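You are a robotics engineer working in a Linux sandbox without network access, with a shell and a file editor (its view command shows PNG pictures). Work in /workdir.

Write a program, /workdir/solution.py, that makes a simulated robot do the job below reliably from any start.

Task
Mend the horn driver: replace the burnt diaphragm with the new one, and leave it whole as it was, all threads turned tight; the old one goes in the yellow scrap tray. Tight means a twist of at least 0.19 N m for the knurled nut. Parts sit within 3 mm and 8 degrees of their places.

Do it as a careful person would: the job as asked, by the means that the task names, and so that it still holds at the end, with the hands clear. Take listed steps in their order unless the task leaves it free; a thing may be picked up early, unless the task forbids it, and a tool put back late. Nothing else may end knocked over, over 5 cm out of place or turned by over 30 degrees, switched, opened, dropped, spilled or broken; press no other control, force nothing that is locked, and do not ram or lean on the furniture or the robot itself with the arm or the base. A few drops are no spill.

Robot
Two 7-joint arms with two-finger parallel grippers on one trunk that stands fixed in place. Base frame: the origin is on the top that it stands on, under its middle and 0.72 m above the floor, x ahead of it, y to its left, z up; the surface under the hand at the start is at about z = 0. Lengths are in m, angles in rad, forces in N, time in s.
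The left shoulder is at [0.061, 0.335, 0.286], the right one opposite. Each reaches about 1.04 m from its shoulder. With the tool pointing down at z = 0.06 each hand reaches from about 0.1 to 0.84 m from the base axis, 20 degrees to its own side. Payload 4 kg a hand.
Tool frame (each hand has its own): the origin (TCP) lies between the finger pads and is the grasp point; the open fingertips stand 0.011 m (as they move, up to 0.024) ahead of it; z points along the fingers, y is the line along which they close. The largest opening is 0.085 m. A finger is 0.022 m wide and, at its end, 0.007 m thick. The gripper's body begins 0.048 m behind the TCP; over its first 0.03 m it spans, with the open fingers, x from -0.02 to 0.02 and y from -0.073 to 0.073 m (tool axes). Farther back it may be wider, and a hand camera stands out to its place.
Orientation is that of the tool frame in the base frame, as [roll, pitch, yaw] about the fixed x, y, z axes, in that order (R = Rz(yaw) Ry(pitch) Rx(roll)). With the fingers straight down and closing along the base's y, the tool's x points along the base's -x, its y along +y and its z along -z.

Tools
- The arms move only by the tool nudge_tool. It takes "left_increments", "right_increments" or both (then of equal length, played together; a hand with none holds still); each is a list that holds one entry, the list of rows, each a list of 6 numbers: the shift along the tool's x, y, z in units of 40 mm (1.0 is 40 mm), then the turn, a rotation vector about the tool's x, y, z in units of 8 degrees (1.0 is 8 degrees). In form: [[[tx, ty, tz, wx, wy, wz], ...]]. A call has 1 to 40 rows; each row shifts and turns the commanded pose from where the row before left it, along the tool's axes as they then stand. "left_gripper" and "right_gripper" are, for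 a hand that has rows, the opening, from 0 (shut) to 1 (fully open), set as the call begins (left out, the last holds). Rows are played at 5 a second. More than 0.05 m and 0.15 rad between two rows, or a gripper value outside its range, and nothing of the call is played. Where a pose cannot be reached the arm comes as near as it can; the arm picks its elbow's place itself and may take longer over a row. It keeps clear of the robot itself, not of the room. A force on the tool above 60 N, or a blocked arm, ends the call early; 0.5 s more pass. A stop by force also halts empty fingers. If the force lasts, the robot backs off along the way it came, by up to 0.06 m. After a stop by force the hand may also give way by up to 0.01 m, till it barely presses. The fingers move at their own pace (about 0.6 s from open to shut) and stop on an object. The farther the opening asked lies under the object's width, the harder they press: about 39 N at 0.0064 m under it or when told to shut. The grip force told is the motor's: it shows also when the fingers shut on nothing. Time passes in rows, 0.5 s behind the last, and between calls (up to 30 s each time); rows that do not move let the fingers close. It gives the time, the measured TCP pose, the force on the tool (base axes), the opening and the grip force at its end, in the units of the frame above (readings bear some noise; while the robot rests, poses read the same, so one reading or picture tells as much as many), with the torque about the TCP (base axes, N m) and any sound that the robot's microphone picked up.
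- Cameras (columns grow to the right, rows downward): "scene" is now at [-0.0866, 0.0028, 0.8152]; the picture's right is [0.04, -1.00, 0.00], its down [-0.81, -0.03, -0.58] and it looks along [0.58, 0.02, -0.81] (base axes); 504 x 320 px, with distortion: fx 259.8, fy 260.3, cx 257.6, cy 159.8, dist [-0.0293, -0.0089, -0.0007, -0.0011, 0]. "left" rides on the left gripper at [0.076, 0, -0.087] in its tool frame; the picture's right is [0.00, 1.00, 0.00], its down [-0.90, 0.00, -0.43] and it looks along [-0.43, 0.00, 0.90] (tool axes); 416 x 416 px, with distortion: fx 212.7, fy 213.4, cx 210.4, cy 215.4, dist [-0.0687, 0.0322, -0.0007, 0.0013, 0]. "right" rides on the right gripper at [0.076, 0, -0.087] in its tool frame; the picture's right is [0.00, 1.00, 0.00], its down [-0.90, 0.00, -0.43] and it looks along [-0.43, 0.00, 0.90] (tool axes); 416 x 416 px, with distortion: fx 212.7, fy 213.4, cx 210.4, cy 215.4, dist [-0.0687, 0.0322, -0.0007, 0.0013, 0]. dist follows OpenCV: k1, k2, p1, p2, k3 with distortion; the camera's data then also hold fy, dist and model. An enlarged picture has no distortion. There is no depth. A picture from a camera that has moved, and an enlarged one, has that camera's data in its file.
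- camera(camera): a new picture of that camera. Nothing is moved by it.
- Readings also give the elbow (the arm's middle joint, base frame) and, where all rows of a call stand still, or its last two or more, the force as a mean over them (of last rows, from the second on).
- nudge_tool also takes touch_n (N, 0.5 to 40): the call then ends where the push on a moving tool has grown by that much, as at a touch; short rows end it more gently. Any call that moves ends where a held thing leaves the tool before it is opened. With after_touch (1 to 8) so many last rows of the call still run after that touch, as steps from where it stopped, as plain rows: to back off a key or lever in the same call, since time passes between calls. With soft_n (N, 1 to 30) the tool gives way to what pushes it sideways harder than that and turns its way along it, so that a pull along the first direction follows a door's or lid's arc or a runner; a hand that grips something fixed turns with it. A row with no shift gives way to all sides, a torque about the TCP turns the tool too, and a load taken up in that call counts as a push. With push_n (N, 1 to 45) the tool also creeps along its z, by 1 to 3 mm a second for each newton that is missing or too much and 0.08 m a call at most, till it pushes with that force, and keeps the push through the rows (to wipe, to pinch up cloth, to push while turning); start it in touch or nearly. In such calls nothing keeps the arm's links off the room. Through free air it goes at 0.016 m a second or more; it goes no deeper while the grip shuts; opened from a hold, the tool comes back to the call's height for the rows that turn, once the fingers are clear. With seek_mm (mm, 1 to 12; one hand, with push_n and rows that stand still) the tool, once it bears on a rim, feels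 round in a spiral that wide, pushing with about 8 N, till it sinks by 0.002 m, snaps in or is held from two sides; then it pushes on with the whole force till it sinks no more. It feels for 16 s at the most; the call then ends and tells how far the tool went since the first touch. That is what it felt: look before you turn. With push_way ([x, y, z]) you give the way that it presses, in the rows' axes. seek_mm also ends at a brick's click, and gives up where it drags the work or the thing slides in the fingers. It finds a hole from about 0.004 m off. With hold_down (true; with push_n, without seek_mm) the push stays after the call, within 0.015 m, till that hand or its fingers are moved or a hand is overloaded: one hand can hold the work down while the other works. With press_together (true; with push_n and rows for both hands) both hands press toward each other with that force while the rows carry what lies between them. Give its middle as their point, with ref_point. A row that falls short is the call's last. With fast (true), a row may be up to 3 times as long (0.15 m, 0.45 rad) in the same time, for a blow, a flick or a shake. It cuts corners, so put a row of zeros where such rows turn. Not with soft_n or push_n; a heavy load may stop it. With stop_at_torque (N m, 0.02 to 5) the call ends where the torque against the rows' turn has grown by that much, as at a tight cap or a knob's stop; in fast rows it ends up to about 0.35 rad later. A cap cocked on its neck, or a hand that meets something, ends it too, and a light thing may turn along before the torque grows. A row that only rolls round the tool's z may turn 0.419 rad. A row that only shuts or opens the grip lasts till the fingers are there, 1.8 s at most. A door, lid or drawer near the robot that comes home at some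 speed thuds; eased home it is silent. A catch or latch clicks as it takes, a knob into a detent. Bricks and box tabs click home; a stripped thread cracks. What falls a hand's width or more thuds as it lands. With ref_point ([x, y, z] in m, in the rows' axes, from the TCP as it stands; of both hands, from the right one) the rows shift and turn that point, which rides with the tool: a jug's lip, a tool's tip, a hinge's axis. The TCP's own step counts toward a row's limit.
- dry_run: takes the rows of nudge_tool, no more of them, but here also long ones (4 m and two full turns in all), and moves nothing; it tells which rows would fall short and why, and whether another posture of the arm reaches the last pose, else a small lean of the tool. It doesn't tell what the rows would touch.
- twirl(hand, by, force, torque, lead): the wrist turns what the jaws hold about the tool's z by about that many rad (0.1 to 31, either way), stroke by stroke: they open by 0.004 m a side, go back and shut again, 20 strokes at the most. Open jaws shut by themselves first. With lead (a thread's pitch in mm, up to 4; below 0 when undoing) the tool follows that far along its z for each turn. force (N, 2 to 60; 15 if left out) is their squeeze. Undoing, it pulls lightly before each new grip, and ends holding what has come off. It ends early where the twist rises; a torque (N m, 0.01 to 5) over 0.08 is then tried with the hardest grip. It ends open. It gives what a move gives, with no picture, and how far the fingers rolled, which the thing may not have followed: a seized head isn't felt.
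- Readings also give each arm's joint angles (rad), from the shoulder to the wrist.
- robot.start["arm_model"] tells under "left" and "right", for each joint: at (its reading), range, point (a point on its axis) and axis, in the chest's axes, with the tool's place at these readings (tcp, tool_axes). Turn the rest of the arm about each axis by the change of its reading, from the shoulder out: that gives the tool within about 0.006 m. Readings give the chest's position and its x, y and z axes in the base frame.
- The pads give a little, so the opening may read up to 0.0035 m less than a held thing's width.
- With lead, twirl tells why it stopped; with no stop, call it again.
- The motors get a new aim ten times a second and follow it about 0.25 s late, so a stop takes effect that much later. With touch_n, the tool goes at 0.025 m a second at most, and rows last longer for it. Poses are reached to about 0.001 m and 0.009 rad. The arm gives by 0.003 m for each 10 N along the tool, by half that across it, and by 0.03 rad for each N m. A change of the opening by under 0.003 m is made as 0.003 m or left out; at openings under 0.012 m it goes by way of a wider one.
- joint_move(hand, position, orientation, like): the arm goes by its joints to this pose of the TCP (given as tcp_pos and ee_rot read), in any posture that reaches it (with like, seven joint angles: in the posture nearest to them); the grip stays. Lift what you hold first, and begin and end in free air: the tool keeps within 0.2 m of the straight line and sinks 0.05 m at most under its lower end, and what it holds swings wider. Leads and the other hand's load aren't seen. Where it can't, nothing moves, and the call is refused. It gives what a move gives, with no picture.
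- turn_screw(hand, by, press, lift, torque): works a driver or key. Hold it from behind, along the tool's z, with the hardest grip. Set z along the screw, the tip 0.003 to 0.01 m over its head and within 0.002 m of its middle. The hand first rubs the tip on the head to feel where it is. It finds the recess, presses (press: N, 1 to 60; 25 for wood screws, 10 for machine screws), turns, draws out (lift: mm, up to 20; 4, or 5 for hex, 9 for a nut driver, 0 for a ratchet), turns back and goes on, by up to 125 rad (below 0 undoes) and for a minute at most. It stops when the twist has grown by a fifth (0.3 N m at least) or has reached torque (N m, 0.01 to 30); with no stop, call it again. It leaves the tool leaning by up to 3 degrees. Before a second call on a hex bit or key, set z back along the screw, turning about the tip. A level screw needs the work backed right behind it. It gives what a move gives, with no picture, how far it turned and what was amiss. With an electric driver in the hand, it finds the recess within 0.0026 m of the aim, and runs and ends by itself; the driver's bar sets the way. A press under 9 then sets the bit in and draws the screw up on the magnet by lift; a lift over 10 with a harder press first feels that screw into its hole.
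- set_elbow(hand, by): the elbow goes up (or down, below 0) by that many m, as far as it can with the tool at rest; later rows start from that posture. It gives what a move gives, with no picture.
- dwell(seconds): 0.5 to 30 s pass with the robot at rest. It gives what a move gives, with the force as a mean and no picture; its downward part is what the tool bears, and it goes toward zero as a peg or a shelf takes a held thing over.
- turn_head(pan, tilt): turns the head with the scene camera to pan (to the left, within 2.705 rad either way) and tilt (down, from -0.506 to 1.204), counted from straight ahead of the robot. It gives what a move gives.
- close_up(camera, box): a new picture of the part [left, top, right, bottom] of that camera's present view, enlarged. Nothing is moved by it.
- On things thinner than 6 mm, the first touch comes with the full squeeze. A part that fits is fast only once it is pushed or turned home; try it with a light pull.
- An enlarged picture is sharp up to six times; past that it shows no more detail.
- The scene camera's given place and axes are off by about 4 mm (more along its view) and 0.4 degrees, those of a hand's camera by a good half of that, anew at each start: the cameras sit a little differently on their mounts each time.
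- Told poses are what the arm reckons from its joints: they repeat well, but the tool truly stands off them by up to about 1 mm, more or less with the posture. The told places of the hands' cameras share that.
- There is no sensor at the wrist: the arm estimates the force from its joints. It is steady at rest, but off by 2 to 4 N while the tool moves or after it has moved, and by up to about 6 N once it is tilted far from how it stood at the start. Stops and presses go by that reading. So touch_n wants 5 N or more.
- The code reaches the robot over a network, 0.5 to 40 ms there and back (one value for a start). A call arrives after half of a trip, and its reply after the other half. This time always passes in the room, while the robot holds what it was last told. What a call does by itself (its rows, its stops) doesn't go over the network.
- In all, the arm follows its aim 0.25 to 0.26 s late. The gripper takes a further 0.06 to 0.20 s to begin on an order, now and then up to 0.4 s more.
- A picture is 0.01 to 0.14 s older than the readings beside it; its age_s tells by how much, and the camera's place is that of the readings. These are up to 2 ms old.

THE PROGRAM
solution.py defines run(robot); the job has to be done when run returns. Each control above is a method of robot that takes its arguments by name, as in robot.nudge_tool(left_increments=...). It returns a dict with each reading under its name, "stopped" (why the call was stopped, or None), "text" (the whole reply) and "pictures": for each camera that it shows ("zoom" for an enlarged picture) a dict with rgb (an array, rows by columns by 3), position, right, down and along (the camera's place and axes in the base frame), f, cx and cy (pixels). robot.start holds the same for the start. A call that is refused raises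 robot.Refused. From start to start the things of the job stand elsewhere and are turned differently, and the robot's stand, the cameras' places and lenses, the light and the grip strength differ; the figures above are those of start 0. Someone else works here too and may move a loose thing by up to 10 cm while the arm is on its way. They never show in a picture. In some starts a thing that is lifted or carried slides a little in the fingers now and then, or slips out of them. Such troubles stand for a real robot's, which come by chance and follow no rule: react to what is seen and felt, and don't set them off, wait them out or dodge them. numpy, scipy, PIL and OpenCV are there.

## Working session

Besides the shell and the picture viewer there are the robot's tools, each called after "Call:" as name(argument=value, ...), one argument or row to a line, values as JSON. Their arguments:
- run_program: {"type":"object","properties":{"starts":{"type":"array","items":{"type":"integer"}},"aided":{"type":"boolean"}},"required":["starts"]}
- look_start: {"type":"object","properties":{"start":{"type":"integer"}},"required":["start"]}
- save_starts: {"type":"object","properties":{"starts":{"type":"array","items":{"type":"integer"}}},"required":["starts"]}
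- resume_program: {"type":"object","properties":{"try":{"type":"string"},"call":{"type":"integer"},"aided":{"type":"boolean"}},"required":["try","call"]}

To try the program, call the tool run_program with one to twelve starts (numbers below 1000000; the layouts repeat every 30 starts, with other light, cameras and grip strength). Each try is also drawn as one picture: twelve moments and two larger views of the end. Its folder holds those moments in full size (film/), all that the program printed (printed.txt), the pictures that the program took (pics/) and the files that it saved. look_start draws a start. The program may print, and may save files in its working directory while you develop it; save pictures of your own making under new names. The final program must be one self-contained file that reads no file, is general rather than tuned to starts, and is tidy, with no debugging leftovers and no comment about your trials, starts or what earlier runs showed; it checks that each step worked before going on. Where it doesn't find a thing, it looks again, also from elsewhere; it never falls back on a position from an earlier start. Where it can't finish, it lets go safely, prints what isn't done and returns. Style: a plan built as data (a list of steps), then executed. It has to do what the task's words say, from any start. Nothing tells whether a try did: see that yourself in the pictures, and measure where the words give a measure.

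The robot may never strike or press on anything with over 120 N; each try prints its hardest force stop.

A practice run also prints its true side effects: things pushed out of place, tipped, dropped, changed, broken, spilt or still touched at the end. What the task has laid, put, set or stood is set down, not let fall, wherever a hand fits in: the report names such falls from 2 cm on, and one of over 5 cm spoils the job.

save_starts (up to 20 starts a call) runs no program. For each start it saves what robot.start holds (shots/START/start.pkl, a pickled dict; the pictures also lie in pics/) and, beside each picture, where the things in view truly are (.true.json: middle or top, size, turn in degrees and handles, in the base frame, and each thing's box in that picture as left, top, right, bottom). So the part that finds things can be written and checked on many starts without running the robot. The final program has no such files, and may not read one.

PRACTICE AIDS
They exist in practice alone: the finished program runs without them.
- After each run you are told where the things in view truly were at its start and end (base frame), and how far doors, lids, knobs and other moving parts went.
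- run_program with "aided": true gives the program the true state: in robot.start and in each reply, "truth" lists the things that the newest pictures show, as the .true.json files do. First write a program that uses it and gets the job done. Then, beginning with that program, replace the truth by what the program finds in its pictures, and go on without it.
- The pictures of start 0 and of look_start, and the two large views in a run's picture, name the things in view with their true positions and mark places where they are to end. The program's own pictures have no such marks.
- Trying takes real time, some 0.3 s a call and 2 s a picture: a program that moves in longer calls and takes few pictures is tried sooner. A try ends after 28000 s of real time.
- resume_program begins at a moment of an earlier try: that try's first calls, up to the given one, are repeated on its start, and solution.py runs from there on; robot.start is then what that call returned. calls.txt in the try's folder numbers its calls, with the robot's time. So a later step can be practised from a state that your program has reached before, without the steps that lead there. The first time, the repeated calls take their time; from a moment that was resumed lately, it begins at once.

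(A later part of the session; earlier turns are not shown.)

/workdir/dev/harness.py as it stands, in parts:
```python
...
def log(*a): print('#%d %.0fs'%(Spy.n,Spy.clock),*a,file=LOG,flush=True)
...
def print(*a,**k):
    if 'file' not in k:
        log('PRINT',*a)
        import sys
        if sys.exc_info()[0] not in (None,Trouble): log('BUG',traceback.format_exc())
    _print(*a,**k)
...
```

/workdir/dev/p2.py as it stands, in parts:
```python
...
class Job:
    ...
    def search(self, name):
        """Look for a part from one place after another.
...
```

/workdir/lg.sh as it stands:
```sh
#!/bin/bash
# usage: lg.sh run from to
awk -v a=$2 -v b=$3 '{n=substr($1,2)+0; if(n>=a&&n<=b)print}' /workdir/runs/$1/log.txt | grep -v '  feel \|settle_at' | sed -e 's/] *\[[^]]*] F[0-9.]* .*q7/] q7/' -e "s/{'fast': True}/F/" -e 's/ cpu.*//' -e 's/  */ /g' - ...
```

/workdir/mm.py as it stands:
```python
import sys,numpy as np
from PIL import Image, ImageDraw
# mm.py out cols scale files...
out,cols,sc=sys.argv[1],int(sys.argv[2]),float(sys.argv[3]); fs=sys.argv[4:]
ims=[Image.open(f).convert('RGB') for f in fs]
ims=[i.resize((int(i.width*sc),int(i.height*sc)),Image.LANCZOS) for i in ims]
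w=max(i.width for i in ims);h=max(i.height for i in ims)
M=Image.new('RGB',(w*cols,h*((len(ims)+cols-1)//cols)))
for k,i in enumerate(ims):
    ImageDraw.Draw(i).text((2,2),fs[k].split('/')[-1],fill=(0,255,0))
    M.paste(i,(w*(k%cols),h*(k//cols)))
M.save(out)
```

Call:
run_program(
  starts=[29,10,13,2,5,24],
  aided=true,
)

```text
start 29: the program ran to its end; ended at 1211 s after 1285 calls; force stops 0; side effects: hd magnet was pushed out of place; picture: runs/022_start29/film.png
truly, at the start (base frame, m): diaphragm middle [0.248, 0.152, 0.019], turned -109.0 degrees; fibre spacer middle [0.23, -0.015, 0.064], turned -90.0 degrees; driver cover middle [0.23, -0.015, 0.081], turned -90.0 degrees; knurled nut middle [0.23, 0.028, 0.083], turned -90.0 degrees; knurled nut middle [0.23, -0.058, 0.083], turned -90.0 degrees; burnt diaphragm middle [0.23, -0.015, 0.059], turned -90.0 degrees; yellow scrap tray top [0.338, -0.14, 0.016], turned -90.0 degrees; driver leaflet middle [0.571, -0.031, 0.133], turned -94.0 degrees; scrap tray middle [0.338, -0.14, 0.024], turned -90.0 degrees; driver magnet middle [0.23, -0.015, 0.051], turned -90.0 degrees; driver job board middle [0.26, -0.015, 0.006], turned -90.0 degrees; yellow duster middle [0.401, -0.411, 0.017], its own corners [[0.402, -0.505, 0.001], [0.387, -0.399, 0.001], [0.468, -0.315, 0.001], [0.467, -0.492, 0.001]], 30% lying open; teal t-shirt middle [0.462, 0.362, 0.026], its own corners (two of the hem, then the upper outer ends) [[0.568, 0.31, 0.002], [0.474, 0.405, 0.002], [0.471, 0.374, 0.006], [0.506, 0.273, 0.001]], the middle of its top edge [0.396, 0.377, 0.004], 22% lying open
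truly, at the end (base frame, m): diaphragm middle [0.204, 0.15, 0.02], turned 0.0 degrees; fibre spacer middle [0.213, 0.066, 0.068], turned -98.0 degrees; driver cover middle [0.213, 0.065, 0.085], turned -98.0 degrees; knurled nut middle [0.218, 0.108, 0.09], turned -100.0 degrees; knurled nut middle [0.344, 0.15, 0.019], turned 100.0 degrees; burnt diaphragm middle [0.212, 0.067, 0.063], turned -98.0 degrees; yellow scrap tray top [0.338, -0.14, 0.016], turned -90.0 degrees; driver magnet middle [0.212, 0.067, 0.054], turned -98.0 degrees; driver job board middle [0.26, -0.015, 0.006], turned -90.0 degrees; teal t-shirt middle [0.462, 0.362, 0.026], its own corners (two of the hem, then the upper outer ends) [[0.568, 0.31, 0.002], [0.474, 0.405, 0.002], [0.471, 0.374, 0.006], [0.506, 0.273, 0.001]], the middle of its top edge [0.396, 0.377, 0.004], 22% lying open; scrap tray middle [0.338, -0.14, 0.024], turned -90.0 degrees; driver leaflet middle [0.649, -0.05, 0.133], turned -104.0 degrees
fetch new diaphragm: the fingers met something on the way to the new diaphragm
fetch new diaphragm: the fingers met something on the way to the new diaphragm
take_squarely near nut: the near nut can't be made out from close by
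take_squarely near nut: the near nut can't be made out from close by
take_squarely near nut: the near nut can't be made out from close by
take_squarely near nut: the near nut can't be made out from close by
take_squarely near nut: the near nut can't be made out from close by
finished; real 1924

start 10: the program ran to its end; ended at 690 s after 394 calls; force stops 0; side effects: none; picture: runs/022_start10/film.png
truly, at the start (base frame, m): diaphragm middle [0.326, -0.04, 0.019], turned -175.0 degrees; fibre spacer middle [0.515, -0.07, 0.064], turned 0.0 degrees; driver cover middle [0.515, -0.07, 0.081], turned 0.0 degrees; knurled nut middle [0.472, -0.07, 0.083], turned 0.0 degrees; knurled nut middle [0.558, -0.07, 0.083], turned 0.0 degrees; burnt diaphragm middle [0.515, -0.07, 0.059], turned 0.0 degrees; yellow scrap tray top [0.64, 0.038, 0.016], turned 0.0 degrees; driver leaflet middle [0.542, 0.273, 0.133], turned -4.0 degrees; driver magnet middle [0.515, -0.07, 0.051], turned 0.0 degrees; driver job board middle [0.515, -0.04, 0.006], turned 0.0 degrees; teal t-shirt middle [0.138, 0.162, 0.026], its own corners (two of the hem, then the upper outer ends) [[0.19, 0.268, 0.002], [0.095, 0.174, 0.002], [0.126, 0.171, 0.006], [0.227, 0.206, 0.001]], the middle of its top edge [0.123, 0.096, 0.004], 22% lying open; scrap tray middle [0.64, 0.038, 0.024], turned 0.0 degrees
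truly, at the end (base frame, m): diaphragm middle [0.352, -0.035, 0.019], turned -91.0 degrees; fibre spacer middle [0.515, -0.07, 0.064], turned 0.0 degrees; driver cover middle [0.515, -0.07, 0.081], turned 0.0 degrees; knurled nut middle [0.353, 0.054, 0.019], turned -8.0 degrees; knurled nut middle [0.558, -0.07, 0.083], turned 0.0 degrees; burnt diaphragm middle [0.515, -0.07, 0.059], turned 0.0 degrees; yellow scrap tray top [0.64, 0.038, 0.016], turned 0.0 degrees; driver job board middle [0.515, -0.04, 0.006], turned 0.0 degrees; driver magnet middle [0.515, -0.07, 0.051], turned 0.0 degrees; teal t-shirt middle [0.138, 0.162, 0.026], its own corners (two of the hem, then the upper outer ends) [[0.19, 0.268, 0.002], [0.095, 0.174, 0.002], [0.126, 0.171, 0.006], [0.227, 0.206, 0.001]], the middle of its top edge [0.123, 0.096, 0.004], 22% lying open; driver leaflet middle [0.543, 0.274, 0.133], turned -4.0 degrees; scrap tray middle [0.64, 0.038, 0.024], turned 0.0 degrees
fetch new diaphragm: the new diaphragm is not in the fingers
take_squarely near nut: the near nut is not in the fingers
finished; real 899

start 13: the program ran to its end; ended at 438 s after 275 calls; force stops 0; side effects: none; picture: runs/022_start13/film.png
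truly, at the start (base frame, m): diaphragm middle [0.265, 0.168, 0.019], turned -122.0 degrees; fibre spacer middle [0.23, -0.015, 0.064], turned -90.0 degrees; driver cover middle [0.23, -0.015, 0.081], turned -90.0 degrees; knurled nut middle [0.23, 0.028, 0.083], turned -90.0 degrees; knurled nut middle [0.23, -0.058, 0.083], turned -90.0 degrees; burnt diaphragm middle [0.23, -0.015, 0.059], turned -90.0 degrees; yellow scrap tray top [0.338, -0.14, 0.016], turned -90.0 degrees; driver leaflet middle [0.557, -0.051, 0.133], turned -93.0 degrees; scrap tray middle [0.338, -0.14, 0.024], turned -90.0 degrees; driver magnet middle [0.23, -0.015, 0.051], turned -90.0 degrees; driver job board middle [0.26, -0.015, 0.006], turned -90.0 degrees; yellow duster middle [0.401, -0.411, 0.017], its own corners [[0.402, -0.505, 0.001], [0.387, -0.399, 0.001], [0.468, -0.315, 0.001], [0.467, -0.492, 0.001]], 30% lying open; teal t-shirt middle [0.462, 0.362, 0.026], its own corners (two of the hem, then the upper outer ends) [[0.568, 0.31, 0.002], [0.474, 0.405, 0.002], [0.471, 0.374, 0.006], [0.506, 0.273, 0.001]], the middle of its top edge [0.396, 0.377, 0.004], 22% lying open
truly, at the end (base frame, m): diaphragm middle [0.204, 0.148, 0.019], turned -178.0 degrees; fibre spacer middle [0.23, -0.015, 0.064], turned -90.0 degrees; driver cover middle [0.23, -0.015, 0.081], turned -90.0 degrees; knurled nut middle [0.23, 0.028, 0.083], turned -90.0 degrees; knurled nut middle [0.306, 0.119, 0.019], turned 88.0 degrees; burnt diaphragm middle [0.23, -0.015, 0.059], turned -90.0 degrees; yellow scrap tray top [0.338, -0.14, 0.016], turned -90.0 degrees; driver magnet middle [0.23, -0.015, 0.051], turned -90.0 degrees; driver job board middle [0.26, -0.015, 0.006], turned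 -90.0 degrees; scrap tray middle [0.338, -0.14, 0.024], turned -90.0 degrees; driver leaflet middle [0.563, -0.053, 0.133], turned -94.0 degrees; teal t-shirt middle [0.462, 0.362, 0.026], its own corners (two of the hem, then the upper outer ends) [[0.568, 0.31, 0.002], [0.474, 0.405, 0.002], [0.471, 0.374, 0.006], [0.506, 0.273, 0.001]], the middle of its top edge [0.396, 0.377, 0.004], 22% lying open
take_squarely near nut: the near nut is not in the fingers
take_squarely near nut: the near nut is not in the fingers
take_squarely near nut: the near nut is not in the fingers
            ~~~~~^^^^^^^^^^^
  File "solution.py", line 1398, in extra
    job.hand.grip(45*MM); job.hand.grip(18*MM); job.recover(); job.overview(*OUTLOOKS[0]); log('RESULT dropped',short('knurled nut'))
                                                               ~~~~~~~~~~~~^^^^^^^^^^^^^^
  File "solution.py", line 705, in overview
    self.travel(above.spun(-spin * np.sign(self.hand.wrist_at(self.driver))), gap=FULL_GAP, rest=1)
    ~~~~~~~~~~~^^^^^^^^^^^^^^^^^^^^^^^^^^^^^^^^^^^^^^^^^^^^^^^^^^^^^^^^^^^^^^^^^^^^^^^^^^^^^^^^^^^^
  File "solution.py", line 667, in travel
    raise Trouble("the hand did not get where it was sent")
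<run_path>.Trouble: the hand did not get where it was sent

start 2: the program ran to its end; ended at 580 s after 342 calls; force stops 0; side effects: none; picture: runs/022_start2/film.png
truly, at the start (base frame, m): diaphragm middle [0.391, 0.073, 0.019], turned 97.0 degrees; fibre spacer middle [0.515, -0.07, 0.064], turned 0.0 degrees; driver cover middle [0.515, -0.07, 0.081], turned 0.0 degrees; knurled nut middle [0.472, -0.07, 0.083], turned 0.0 degrees; knurled nut middle [0.558, -0.07, 0.083], turned 0.0 degrees; burnt diaphragm middle [0.515, -0.07, 0.059], turned 0.0 degrees; yellow scrap tray top [0.64, 0.038, 0.016], turned 0.0 degrees; driver leaflet middle [0.526, 0.271, 0.133], turned -6.0 degrees; driver magnet middle [0.515, -0.07, 0.051], turned 0.0 degrees; driver job board middle [0.515, -0.04, 0.006], turned 0.0 degrees; scrap tray middle [0.64, 0.038, 0.024], turned 0.0 degrees; teal t-shirt middle [0.138, 0.162, 0.026], its own corners (two of the hem, then the upper outer ends) [[0.19, 0.268, 0.002], [0.095, 0.174, 0.002], [0.126, 0.171, 0.006], [0.227, 0.206, 0.001]], the middle of its top edge [0.123, 0.096, 0.004], 22% lying open
truly, at the end (base frame, m): diaphragm middle [0.355, -0.093, 0.019], turned 90.0 degrees; fibre spacer middle [0.515, -0.07, 0.064], turned 0.0 degrees; driver cover middle [0.515, -0.07, 0.081], turned 0.0 degrees; knurled nut middle [0.354, 0.046, 0.019], turned -13.0 degrees; knurled nut middle [0.558, -0.07, 0.083], turned 0.0 degrees; burnt diaphragm middle [0.515, -0.07, 0.059], turned 0.0 degrees; yellow scrap tray top [0.64, 0.038, 0.016], turned 0.0 degrees; driver job board middle [0.515, -0.04, 0.006], turned 0.0 degrees; driver magnet middle [0.515, -0.07, 0.051], turned 0.0 degrees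; teal t-shirt middle [0.138, 0.162, 0.026], its own corners (two of the hem, then the upper outer ends) [[0.19, 0.268, 0.002], [0.095, 0.174, 0.002], [0.126, 0.171, 0.006], [0.227, 0.206, 0.001]], the middle of its top edge [0.123, 0.096, 0.004], 22% lying open; driver leaflet middle [0.526, 0.272, 0.133], turned -6.0 degrees; scrap tray middle [0.64, 0.038, 0.024], turned 0.0 degrees
finished; real 793

start 5: the program ran to its end; ended at 702 s after 394 calls; force stops 0; side effects: none; picture: runs/022_start5/film.png
truly, at the start (base frame, m): diaphragm middle [0.401, -0.016, 0.019], turned 86.0 degrees; fibre spacer middle [0.515, -0.07, 0.064], turned 0.0 degrees; driver cover middle [0.515, -0.07, 0.081], turned 0.0 degrees; knurled nut middle [0.472, -0.07, 0.083], turned 0.0 degrees; knurled nut middle [0.558, -0.07, 0.083], turned 0.0 degrees; burnt diaphragm middle [0.515, -0.07, 0.059], turned 0.0 degrees; yellow scrap tray top [0.64, 0.038, 0.016], turned 0.0 degrees; driver leaflet middle [0.549, 0.268, 0.133], turned -6.0 degrees; driver magnet middle [0.515, -0.07, 0.051], turned 0.0 degrees; driver job board middle [0.515, -0.04, 0.006], turned 0.0 degrees; scrap tray middle [0.64, 0.038, 0.024], turned 0.0 degrees; teal t-shirt middle [0.138, 0.162, 0.026], its own corners (two of the hem, then the upper outer ends) [[0.19, 0.268, 0.002], [0.095, 0.174, 0.002], [0.126, 0.171, 0.006], [0.227, 0.206, 0.001]], the middle of its top edge [0.123, 0.096, 0.004], 22% lying open
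truly, at the end (base frame, m): diaphragm middle [0.357, -0.042, 0.019], turned 90.0 degrees; fibre spacer middle [0.515, -0.071, 0.064], turned 0.0 degrees; driver cover middle [0.515, -0.071, 0.081], turned 0.0 degrees; knurled nut middle [0.357, 0.047, 0.019], turned -109.0 degrees; knurled nut middle [0.558, -0.07, 0.083], turned 0.0 degrees; burnt diaphragm middle [0.515, -0.071, 0.059], turned 0.0 degrees; yellow scrap tray top [0.64, 0.038, 0.016], turned 0.0 degrees; driver job board middle [0.515, -0.04, 0.006], turned 0.0 degrees; driver magnet middle [0.515, -0.071, 0.051], turned 0.0 degrees; teal t-shirt middle [0.138, 0.162, 0.026], its own corners (two of the hem, then the upper outer ends) [[0.19, 0.268, 0.002], [0.095, 0.174, 0.002], [0.126, 0.171, 0.006], [0.227, 0.206, 0.001]], the middle of its top edge [0.123, 0.096, 0.004], 22% lying open; driver leaflet middle [0.549, 0.269, 0.133], turned -6.0 degrees; scrap tray middle [0.64, 0.038, 0.024], turned 0.0 degrees
finished; real 910

start 24: the program ran to its end; ended at 742 s after 437 calls; force stops 0; side effects: none; picture: runs/022_start24/film.png
truly, at the start (base frame, m): diaphragm middle [0.414, 0.126, 0.016], turned 169.0 degrees; fibre spacer middle [0.23, -0.015, 0.064], turned -90.0 degrees; driver cover middle [0.23, -0.015, 0.081], turned -90.0 degrees; knurled nut middle [0.23, 0.028, 0.083], turned -90.0 degrees; knurled nut middle [0.23, -0.058, 0.083], turned -90.0 degrees; burnt diaphragm middle [0.23, -0.015, 0.059], turned -90.0 degrees; yellow scrap tray top [0.338, -0.14, 0.016], turned -90.0 degrees; teal t-shirt middle [0.462, 0.362, 0.026], its own corners (two of the hem, then the upper outer ends) [[0.568, 0.31, 0.002], [0.474, 0.405, 0.002],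 [0.471, 0.374, 0.006], [0.506, 0.273, 0.001]], the middle of its top edge [0.396, 0.377, 0.004], 22% lying open; scrap tray middle [0.338, -0.14, 0.024], turned -90.0 degrees; driver leaflet middle [0.591, -0.011, 0.133], turned -90.0 degrees; yellow duster middle [0.401, -0.411, 0.017], its own corners [[0.402, -0.505, 0.001], [0.387, -0.399, 0.001], [0.468, -0.315, 0.001], [0.467, -0.492, 0.001]], 30% lying open; driver magnet middle [0.23, -0.015, 0.051], turned -90.0 degrees; driver job board middle [0.26, -0.015, 0.006], turned -90.0 degrees
truly, at the end (base frame, m): diaphragm middle [0.204, 0.151, 0.019], turned -178.0 degrees; fibre spacer middle [0.23, -0.015, 0.064], turned -90.0 degrees; driver cover middle [0.23, -0.015, 0.081], turned -90.0 degrees; knurled nut middle [0.23, 0.028, 0.083], turned -90.0 degrees; knurled nut middle [0.345, 0.15, 0.019], turned -13.0 degrees; burnt diaphragm middle [0.23, -0.015, 0.059], turned -90.0 degrees; yellow scrap tray top [0.338, -0.14, 0.016], turned -90.0 degrees; driver job board middle [0.26, -0.015, 0.006], turned -90.0 degrees; driver magnet middle [0.23, -0.015, 0.051], turned -90.0 degrees; teal t-shirt middle [0.462, 0.362, 0.026], its own corners (two of the hem, then the upper outer ends) [[0.568, 0.31, 0.002], [0.474, 0.405, 0.002], [0.471, 0.374, 0.006], [0.506, 0.273, 0.001]], the middle of its top edge [0.396, 0.377, 0.004], 22% lying open; driver leaflet middle [0.591, -0.011, 0.133], turned -90.0 degrees; scrap tray middle [0.338, -0.14, 0.024], turned -90.0 degrees
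hem new diaphragm edge: the new diaphragm is not in the fingers
fetch new diaphragm: the new diaphragm is not in the fingers
take_squarely near nut: the near nut is not in the fingers
finished; real 946
```

```bash
cd /workdir; cat > res.sh <<'E'
#!/bin/bash
grep 'RESULT\|PRINT\|BUG\|push_clear' /workdir/runs/$1/log.txt | sed -e 's/(\[0.558, -0.07[0-9]*, 0.083\], 0.0, 0)//' -e 's/(\[0.23, -0.058, 0.083\], -90.0, 0)//' -e 's/(\[0.23, 0.028, 0.083\], -90.0, 0)//' -e 's/take_squarely near nut: //' | cut -c1-120
E
chmod +x res.sh; ./res.sh 022_start29; ./res.sh 022_start13 | tail -5;  awk '{n=substr($1,2)+0; if(n>=268&&n<=275)print}' runs/022_start13/log.txt | grep  'play' | sed -e 's/  */ /g' -e 's/\[[^]]*\] \[[^]]*\] F/F/' | cut -c1-170
```

```text
#131 212s RESULT hem True
#136 225s   push_clear new diaphragm (420.8 64.1 8.0 y89.5 t0.4,-0.5) -> None 
#140 233s PRINT fetch new diaphragm: the fingers met something on the way to the new diaphragm
#146 248s   push_clear new diaphragm (432.5 53.0 8.1 y90.5 t0.5,-0.4) -> None 
#150 256s PRINT fetch new diaphragm: the fingers met something on the way to the new diaphragm
#156 272s   push_clear new diaphragm (484.5 54.2 8.2 y88.3 t0.5,-0.6) -> None 
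#172 302s RESULT fetch True
#179 314s RESULT nut True [, ([0.344, 0.148, 0.104], 159.0, 0)]
#185 324s RESULT dropped [, ([0.224, 0.074, 0.019], -122.0, 180)]
#228 401s RESULT nut True [, ([0.352, 0.005, 0.105], 132.0, 0)]
#234 410s RESULT dropped [, ([0.216, 0.131, 0.029], 137.0, 14)]
#241 421s RESULT nut True [, ([0.217, 0.13, 0.107], 138.0, 13)]
#247 430s RESULT dropped [, ([0.327, 0.103, 0.025], -162.0, 90)]
#278 486s RESULT nut True [, ([0.355, -0.024, 0.104], 135.0, 0)]
#284 496s RESULT dropped [, ([0.332, 0.275, 0.013], 37.0, 90)]
#308 518s RESULT nut True [([0.228, 0.023, 0.096], -90.0, 8), ([0.332, 0.275, 0.013], 37.0, 90)]
#315 528s RESULT dropped [([0.218, 0.108, 0.09], -100.0, 4), ([0.332, 0.275, 0.013], 37.0, 90)]
#477 631s PRINT the near nut can't be made out from close by
#640 737s PRINT the near nut can't be made out from close by
#798 840s PRINT the near nut can't be made out from close by
#961 950s PRINT the near nut can't be made out from close by
#1127 1054s PRINT the near nut can't be made out from close by
#1278 1196s RESULT nut True [([0.218, 0.108, 0.09], -100.0, 4), ([0.352, -0.001, 0.104], -108.0, 0)]
#1285 1211s PRINT finished; real 1924
#255 412s PRINT the near nut is not in the fingers
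#270 431s RESULT nut True [, ([0.365, 0.173, 0.104], 114.0, 0)]
#275 438s PRINT             ~~~~~^^^^^^^^^^^
    job.hand.grip(45*MM); job.hand.grip(18*MM); job.recover(); job.overview(*OUTLOOKS[0]); log('RESULT dropped',short('k
    job.hand.grip(45*MM); job.hand.grip(18*MM); job.recover(); job.overview(*OUTLOOKS[0]); log('RESULT dropped',short('k
#268 429s play 1 17.9 True (363.3 173.8 40.6 y179.8 t-0.1,0.3) gap25.5 F31.2 q7 1.53 [ 0.38 -0.12 0.46]
#269 431s play 7 None True (363.4 173.6 124.9 y179.8 t-0.0,-0.1) gap25.5 F30.9 q7 1.60 [ 0.36 -0.13 0.51]
#271 434s play 10 None True (317.9 103.5 91.4 y-173.8 t-22.3,25.9) gap25.5 F30.8 q7 1.81 [ 0.45 -0.34 0.43]
#272 435s play 1 45.0 True (317.8 103.6 91.4 y-173.8 t-22.3,25.9) gap44.7 F0.1 q7 1.81 [ 0.45 -0.34 0.43]
#273 436s play 1 18.0 True (317.9 103.5 91.3 y-173.8 t-22.3,25.9) gap17.7 F0.1 q7 1.81 [ 0.46 -0.34 0.43]
#274 437s play 3 22.7 True (314.9 105.1 118.6 y-173.8 t-22.9,26.0) gap22.8 F0.1 q7 1.80 [ 0.45 -0.34 0.44]
#275 438s play 18 85.0 {'fast': True} False (314.6 104.9 118.6 y-173.7 t-22.9,25.9) gap81.6 F0.2 stopped in row 1 (right hand): the arm was blocked (upper arm on somet q7
```

```bash
cd /workdir; grep -h 'blocked' runs/022_start13/log.txt | cut -c1-300; ./lg.sh 022_start29 285 308 150 | grep -v 'None \[\|rolled.*0\.[0-5][0-9]*)$' | tail -22; python3 mm.py /tmp/a.png 2 1.0 $(ls runs/022_start13/film/* | tail -2)
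```

```text
#275 438s   ! ['the right upper arm leant on something, up to 60 N', 'stopped in row 1 (right hand): the arm was blocked (upper arm on something outside); the commanded pose is now']
#275 438s     play 18 85.0 {'fast': True} False (314.6 104.9 118.6 y-173.7 t-22.9,25.9) gap81.6 [-0.3  0.   2.1] [-0.02 -0.14  0.05] F0.2 stopped in row 1 (right hand): the arm was blocked (upper arm on somet q7 1.80 [ 0.45 -0.34  0.44]
#285 499s play 11 85.0 F True (214.7 151.2 107.9 y5.3 t-0.1,-0.2) gap84.7 [0.7 -0.8 0.4] q7 -1.13 [0.14 -0.08 0.61]
#287 502s play 11 85.0 F True (229.8 -15.3 329.8 y-0.2 t0.1,0.1) gap84.7 [1.6 0.6 -0.3] q7 -1.06 [0.08 -0.29 0.7 ]
#290 502s rolled ((332.1 276.9 25.2 y-53.7 t0.0,0.0), 0.9343185424804688)
#296 502s rolled ((332.1 276.9 25.2 y-53.7 t0.0,0.0), 0.9446948170661926)
#297 502s measure NUT (301.3 -76.5 13.3 y89.7 t0.0,0.0) -> (320.1 -70.2 13.0 y67.2 t0.2,-56.7) [0.19, 0.99] [([0.23, 0.028], [0.076, 0.09], -90.0, 0),
#300 502s rolled ((-129.5 54.2 25.2 y177.9 t0.0,0.0), 0.6150075197219849)
#300 502s measure NUT (-125.5 53.2 13.3 y89.7 t0.0,0.0) -> (-106.1 69.2 18.6 y89.8 t-39.8,0.1) [0.14, 0.06, 0.2, 0.23, 0.16, 0.11, 0.19, 0.14, 0.14, 1
#301 502s measure NUT (223.9 31.9 64.3 y89.7 t0.0,0.0) -> (227.8 29.3 82.0 y72.6 t6.1,-6.6) [0.4, 0.26, 0.19, 0.26, 0.78] [([0.23, 0.028], [0.076, 0.0
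#302 510s play 7 85.0 F True (219.9 5.3 164.6 y72.8 t0.1,0.1) gap84.7 [1. -0.5 1.4] q7 -0.08 [0.17 -0.23 0.68]
#303 510s measure NUT (227.8 29.3 82.0 y72.6 t0.0,0.0) -> (229.1 27.6 88.5 y66.0 t0.6,0.6) [0.95] [([0.23, 0.028], [0.076, 0.09], -90.0, 0), ([0.332, 
#304 512s play 3 35.9 F True (229.1 27.9 132.8 y96.1 t-0.1,-0.0) gap36.5 [1.3 1.6 1. ] q7 0.22 [0.21 -0.2 0.66]
#305 514s play 8 None {'touch_n': 7.0} True (228.8 27.5 101.5 y95.9 t0.0,0.1) gap36.5 [1.3 -1.2 1.4] q7 0.17 [0.22 -0.18 0.65]
#306 516s play 1 17.9 True (229.7 27.4 101.6 y95.9 t0.1,0.1) gap25.7 [3.9 -0.8 1.5] q7 0.17 [0.22 -0.18 0.65]
#307 518s play 6 None True (228.1 22.8 115.5 y96.0 t-0.0,-0.5) gap25.9 [-0.2 -5. -20.3] q7 0.20 [0.21 -0.19 0.65]
#308 518s measure NUT (228.1 22.9 102.4 y66.0 t0.7,1.2) -> (227.8 22.4 102.4 y65.7 t0.2,-7.4) [0.89] [([0.228, 0.023], [0.087, 0.105], -90.0, 8), ([0.
#308 518s measure_hold -> True (-0.3 -0.3 13.1 y30.3 t-7.9,-0.6)
#308 518s RESULT nut True [([0.228, 0.023, 0.096], -90.0, 8), ([0.332, 0.275, 0.013], 37.0, 90)]
```

View /workdir/runs/022_start13/film.png

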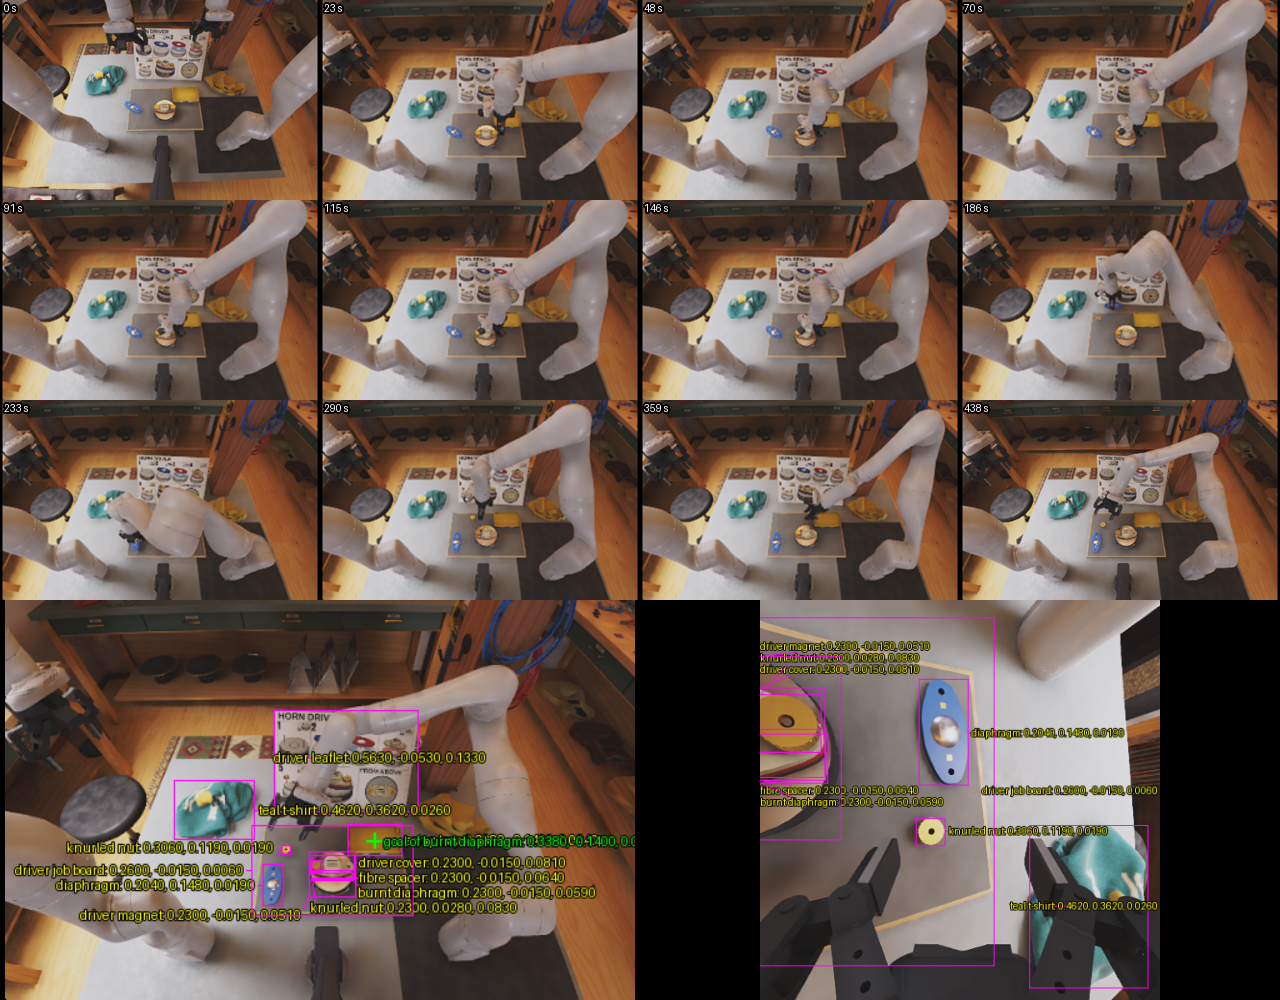

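```bash
cd /workdir; grep -l 'leant' runs/*/log.txt; cat > dev/elb.py <<'E'
import re,glob,sys,numpy as np
for r in sys.argv[1:]:
    rows=[]
    for l in open(f'/workdir/runs/{r}/log.txt'):
        m=re.search(r'#(\d+) .* play .*\(([-\d.]+) ([-\d.]+) ([-\d.]+) y([-\d.]+) t([-\d.]+),([-\d.]+)\).*q7 \S+ \[(.*)\]',l)
        if m: rows.append([float(x) for x in m.groups()[:7]]+[float(x) for x in m.group(8).split()])
    a=np.array(rows); t=np.hypot(a[:,5],a[:,6])
    for nm,k in (('vert',t<10),('topple',abs(t-33.7)<.7)):
        b=a[k]
        if len(b):
            d=np.hypot(b[:,7]-.45,b[:,8]+.34); i=d.argmin(); j=b[:,8].argmin()
            print(r,nm,'nearest',b[i].tolist(),'outmost',b[j,7:].tolist())
E
python3 dev/elb.py 017_start13 017_start24 017_start25 021_start29 021_start13 022_start29 022_start13 022_start24; python3 - <<'E'
import json,numpy as np,glob
print(sorted(glob.glob('/workdir/shots/13/pics/*'))[:9])
E
```

```text
runs/010_start24/log.txt
runs/022_start13/log.txt
017_start13 vert nearest [232.0, 339.1, -143.1, 37.3, 90.1, 0.1, -0.3, 0.39, -0.39, 0.54] outmost [0.34, -0.44, 0.57]
017_start24 vert nearest [229.0, 339.0, -141.0, 37.1, 90.3, 0.1, -0.7, 0.37, -0.36, 0.57] outmost [0.32, -0.41, 0.61]
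017_start25 vert nearest [33.0, 230.0, -57.3, 103.5, 123.9, 0.0, 0.1, 0.31, -0.28, 0.62] outmost [0.25, -0.34, 0.66]
021_start29 vert nearest [106.0, 368.7, 146.1, 109.2, 176.3, -0.0, -0.1, 0.39, -0.16, 0.49] outmost [0.12, -0.29, 0.7]
021_start29 topple nearest [197.0, 353.6, -22.1, 38.5, 90.0, -0.1, 33.6, 0.39, -0.39, 0.54] outmost [0.4, -0.41, 0.53]
021_start13 vert nearest [106.0, 367.7, 144.5, 109.6, 176.1, 0.0, 0.1, 0.39, -0.16, 0.48] outmost [0.13, -0.3, 0.7]
021_start13 topple nearest [234.0, 353.1, -21.2, 39.2, 89.9, -0.0, 33.9, 0.39, -0.38, 0.55] outmost [0.36, -0.39, 0.58]
022_start29 vert nearest [110.0, 369.7, 145.9, 108.3, 176.1, 0.1, 0.0, 0.37, -0.15, 0.51] outmost [0.15, -0.4, 0.69]
022_start29 topple nearest [214.0, 351.2, -15.7, 38.6, 86.0, 2.4, 33.7, 0.38, -0.36, 0.56] outmost [0.36, -0.4, 0.57]
022_start13 vert nearest [216.0, 353.2, -13.9, 39.6, 90.0, -0.2, 1.6, 0.32, -0.22, 0.59] outmost [0.13, -0.3, 0.7]
022_start13 topple nearest [271.0, 317.9, 103.5, 91.4, -173.8, -22.3, 25.9, 0.45, -0.34, 0.43] outmost [0.36, -0.39, 0.58]
022_start24 vert nearest [134.0, 433.7, 40.0, 89.6, 90.1, 0.2, 0.1, 0.37, -0.23, 0.56] outmost [0.15, -0.3, 0.7]
022_start24 topple nearest [209.0, 353.5, -16.8, 39.0, 89.4, 0.3, 33.8, 0.39, -0.37, 0.55] outmost [0.4, -0.41, 0.52]
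['/workdir/shots/13/pics/000_left.json', '/workdir/shots/13/pics/000_left.png', '/workdir/shots/13/pics/000_left.true.json', '/workdir/shots/13/pics/000_right.json', '/workdir/shots/13/pics/000_right.png', '/workdir/shots/13/pics/000_right.true.json', '/workdir/shots/13/pics/000_scene.json', '/workdir/shots/13/pics/000_scene.png', '/workdir/shots/13/pics/000_scene.true.json']
```

```bash
cd /workdir; grep -A1 'leant' runs/010_start24/log.txt | sed -e 's/  */ /g' | cut -c1-260; python3 dev/elb.py 010_start24; python3 mm.py /tmp/a.png 2 1.5 shots/13/pics/000_scene.png shots/0/pics/000_scene.png
```

```text
#193 330s ! ['the right upper arm leant on something, up to 202 N', 'hardest press of base, trunk or arm so far: 202 N', 'stops so far: 1', 'stopped in row 10 (right hand): the arm was blocked (upper arm on something outside); the commanded pose is no']
#193 330s play 12 None {'touch_n': 7.0} False (211.4 -162.2 48.7 y-23.0 t1.4,0.4) gap26.1 [ 0.5 1.2 -1. ] [-0.12 0.12 0.04] q7 -2.88
--
#194 333s ! ['the right upper arm leant on something, up to 261 N', 'hardest press of base, trunk or arm so far: 256 N', 'stops so far: 1']
#194 333s play 15 None True (231.5 -16.1 332.1 y-0.3 t1.6,0.4) gap26.1 [-0.2 0.2 -1.3] [0.04 0.02 0.14] q7 -2.01Traceback (most recent call last):
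  File "/workdir/dev/elb.py", line 7, in <module>
    a=np.array(rows); t=np.hypot(a[:,5],a[:,6])
                                 ~^^^^^
IndexError: too many indices for array: array is 1-dimensional, but 2 were indexed
```

View /tmp/a.png

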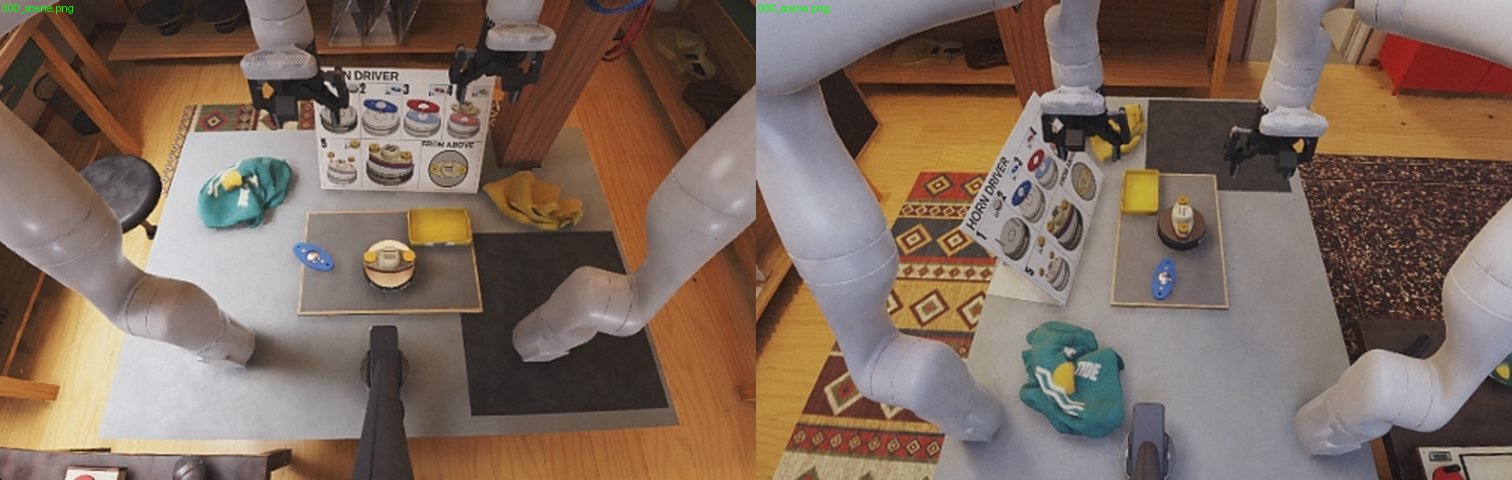

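```bash
cd /workdir; cat > el.sh <<'E'
#!/bin/bash
awk -v a=$2 -v b=$3 '{n=substr($1,2)+0; if(n>=a&&n<=b)print}' /workdir/runs/$1/log.txt | grep ' play\|elbow' | sed -e 's/  */ /g' -e 's/ gap.*q7/ q7/' -e 's/ [0-9]*s play//' -e "s/{[^}]*}//" -e 's/True //'| cut -c1-120
E
chmod +x el.sh; ./el.sh 017_start13 218 250; ./el.sh 022_start24 200 222
```

```text
#218 3 None (344.1 -13.6 64.2 y45.4 t-3.5,-3.6) q7 -0.79 [ 0.38 -0.25 0.55]
#219 7 85.0  (326.6 -31.9 103.7 y45.1 t0.2,-0.1) q7 -0.84 [ 0.34 -0.29 0.59]
#221 10 85.0  (228.4 -16.2 330.2 y0.1 t0.1,0.4) q7 -1.35 [ 0.17 -0.32 0.69]
#223 11 85.0  (229.6 -16.5 117.5 y89.7 t0.1,-0.1) q7 -0.43 [ 0.34 -0.26 0.59]
#225 2 61.6  (231.1 -15.2 104.5 y90.2 t0.1,0.2) q7 -0.45 [ 0.35 -0.25 0.58]
#226 8 None  (230.7 -14.7 72.3 y90.0 t0.0,0.0) q7 -0.51 [ 0.36 -0.23 0.57]
#227 1 43.6 (230.7 -14.5 73.2 y90.1 t0.1,0.0) q7 -0.51 [ 0.36 -0.23 0.57]
#228 11 None (231.0 -14.9 118.9 y90.1 t0.1,0.0) q7 -0.42 [ 0.34 -0.26 0.59]
#230 9 None (339.2 -142.3 66.2 y90.1 t0.1,-0.3) q7 -0.15 [ 0.38 -0.4 0.55]
#232 12 None  False (339.1 -143.1 37.3 y90.1 t0.1,-0.3) q7 -0.21 [ 0.39 -0.39 0.54]
#233 1 56.6 (339.0 -143.2 37.2 y90.1 t0.1,-0.3) q7 -0.21 [ 0.39 -0.39 0.54]
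#234 3 None (339.3 -142.5 67.2 y90.0 t0.1,-0.3) q7 -0.13 [ 0.38 -0.4 0.56]
#235 6 85.0  (338.5 -168.8 106.9 y90.0 t-0.2,-0.1) q7 -0.01 [ 0.34 -0.44 0.57]
#237 11 85.0  (230.5 -15.8 330.7 y0.0 t0.2,0.1) q7 -1.29 [ 0.15 -0.32 0.7 ]
#239 11 85.0  (251.2 146.2 103.6 y58.7 t-0.2,0.1) q7 -0.77 [ 0.32 -0.13 0.55]
#241 5 61.6  (264.9 168.0 65.0 y58.1 t-0.2,-0.1) q7 -0.77 [ 0.33 -0.1 0.52]
#242 8 None  (265.8 168.3 33.4 y58.1 t-0.1,-0.0) q7 -0.79 [ 0.33 -0.09 0.5 ]
#243 1 43.6 (265.8 168.3 33.6 y58.1 t-0.2,0.0) q7 -0.79 [ 0.33 -0.09 0.5 ]
#244 7 None (265.6 168.6 118.8 y58.1 t-0.2,0.0) q7 -0.72 [ 0.32 -0.12 0.54]
#246 10 None (230.3 -15.5 118.0 y89.6 t-0.3,-0.3) q7 -0.37 [ 0.33 -0.26 0.6 ]
#248 1 None (230.6 -15.2 111.7 y90.0 t0.2,-0.3) q7 -0.39 [ 0.33 -0.25 0.6 ]
#249 20 None  False (230.5 -15.5 73.3 y89.6 t0.1,-0.5) q7 -0.46 [ 0.34 -0.23 0.58]
#250 1 56.6 (230.4 -15.5 73.2 y89.6 t0.1,-0.5) q7 -0.46 [ 0.34 -0.23 0.58]
#200 9 None  (353.6 -21.1 38.8 y89.9 t0.2,33.7) q7 0.86 [ 0.38 -0.37 0.55]
#201 1 17.9 (353.5 -21.1 38.8 y89.9 t0.2,33.7) q7 0.86 [ 0.38 -0.37 0.55]
#202 13 None (354.1 6.9 53.4 y90.1 t-0.1,-33.8) q7 0.33 [ 0.26 -0.03 0.5 ]
#203 5 None  (354.1 7.7 41.3 y90.1 t-0.1,-33.9) q7 0.33 [ 0.26 -0.03 0.5 ]
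#204 1 30.9 (354.1 7.7 41.3 y90.1 t-0.2,-33.8) q7 0.33 [ 0.26 -0.03 0.5 ]
#205 3 None (353.8 7.0 71.0 y90.1 t-0.2,-33.8) q7 0.34 [ 0.26 -0.04 0.52]
#206 8 85.0  (352.0 -36.6 108.7 y85.3 t-0.1,0.1) q7 0.48 [ 0.24 -0.22 0.65]
#208 6 35.9  (354.2 -16.7 71.2 y89.6 t0.5,33.8) q7 1.05 [ 0.36 -0.39 0.57]
#209 8 None  (353.5 -16.8 39.0 y89.4 t0.3,33.8) q7 1.07 [ 0.39 -0.37 0.55]
#210 1 17.9 (353.5 -16.8 39.1 y89.4 t0.3,33.8) q7 1.07 [ 0.39 -0.37 0.55]
#211 12 None (354.1 11.5 53.1 y89.4 t-0.4,-33.6) q7 0.40 [ 0.24 -0.02 0.51]
#212 5 None  (354.1 10.6 39.3 y89.5 t-0.5,-33.7) q7 0.39 [ 0.24 -0.01 0.5 ]
#213 1 30.9 (354.1 10.7 39.5 y89.5 t-0.5,-33.6) q7 0.39 [ 0.24 -0.02 0.5 ]
#214 3 None (354.2 10.7 71.6 y89.4 t-0.6,-33.7) q7 0.41 [ 0.24 -0.02 0.52]
#215 8 85.0  (353.1 -32.8 105.2 y89.3 t0.1,-0.2) q7 0.66 [ 0.23 -0.2 0.65]
#217 5 85.0  (350.6 -20.3 111.0 y84.0 t-0.3,-0.1) q7 0.56 [ 0.22 -0.19 0.65]
#219 5 35.9  (354.3 4.0 71.9 y84.1 t-0.2,-0.1) q7 0.52 [ 0.25 -0.16 0.62]
#220 8 None  (353.7 3.6 40.2 y84.1 t-0.1,0.0) q7 0.50 [ 0.26 -0.15 0.61]
#221 1 17.9 (354.2 3.6 40.1 y84.0 t0.2,-0.0) q7 0.50 [ 0.26 -0.15 0.61]
#222 7 None (354.1 2.9 125.0 y84.0 t0.2,-0.0) q7 0.52 [ 0.22 -0.19 0.65]
```

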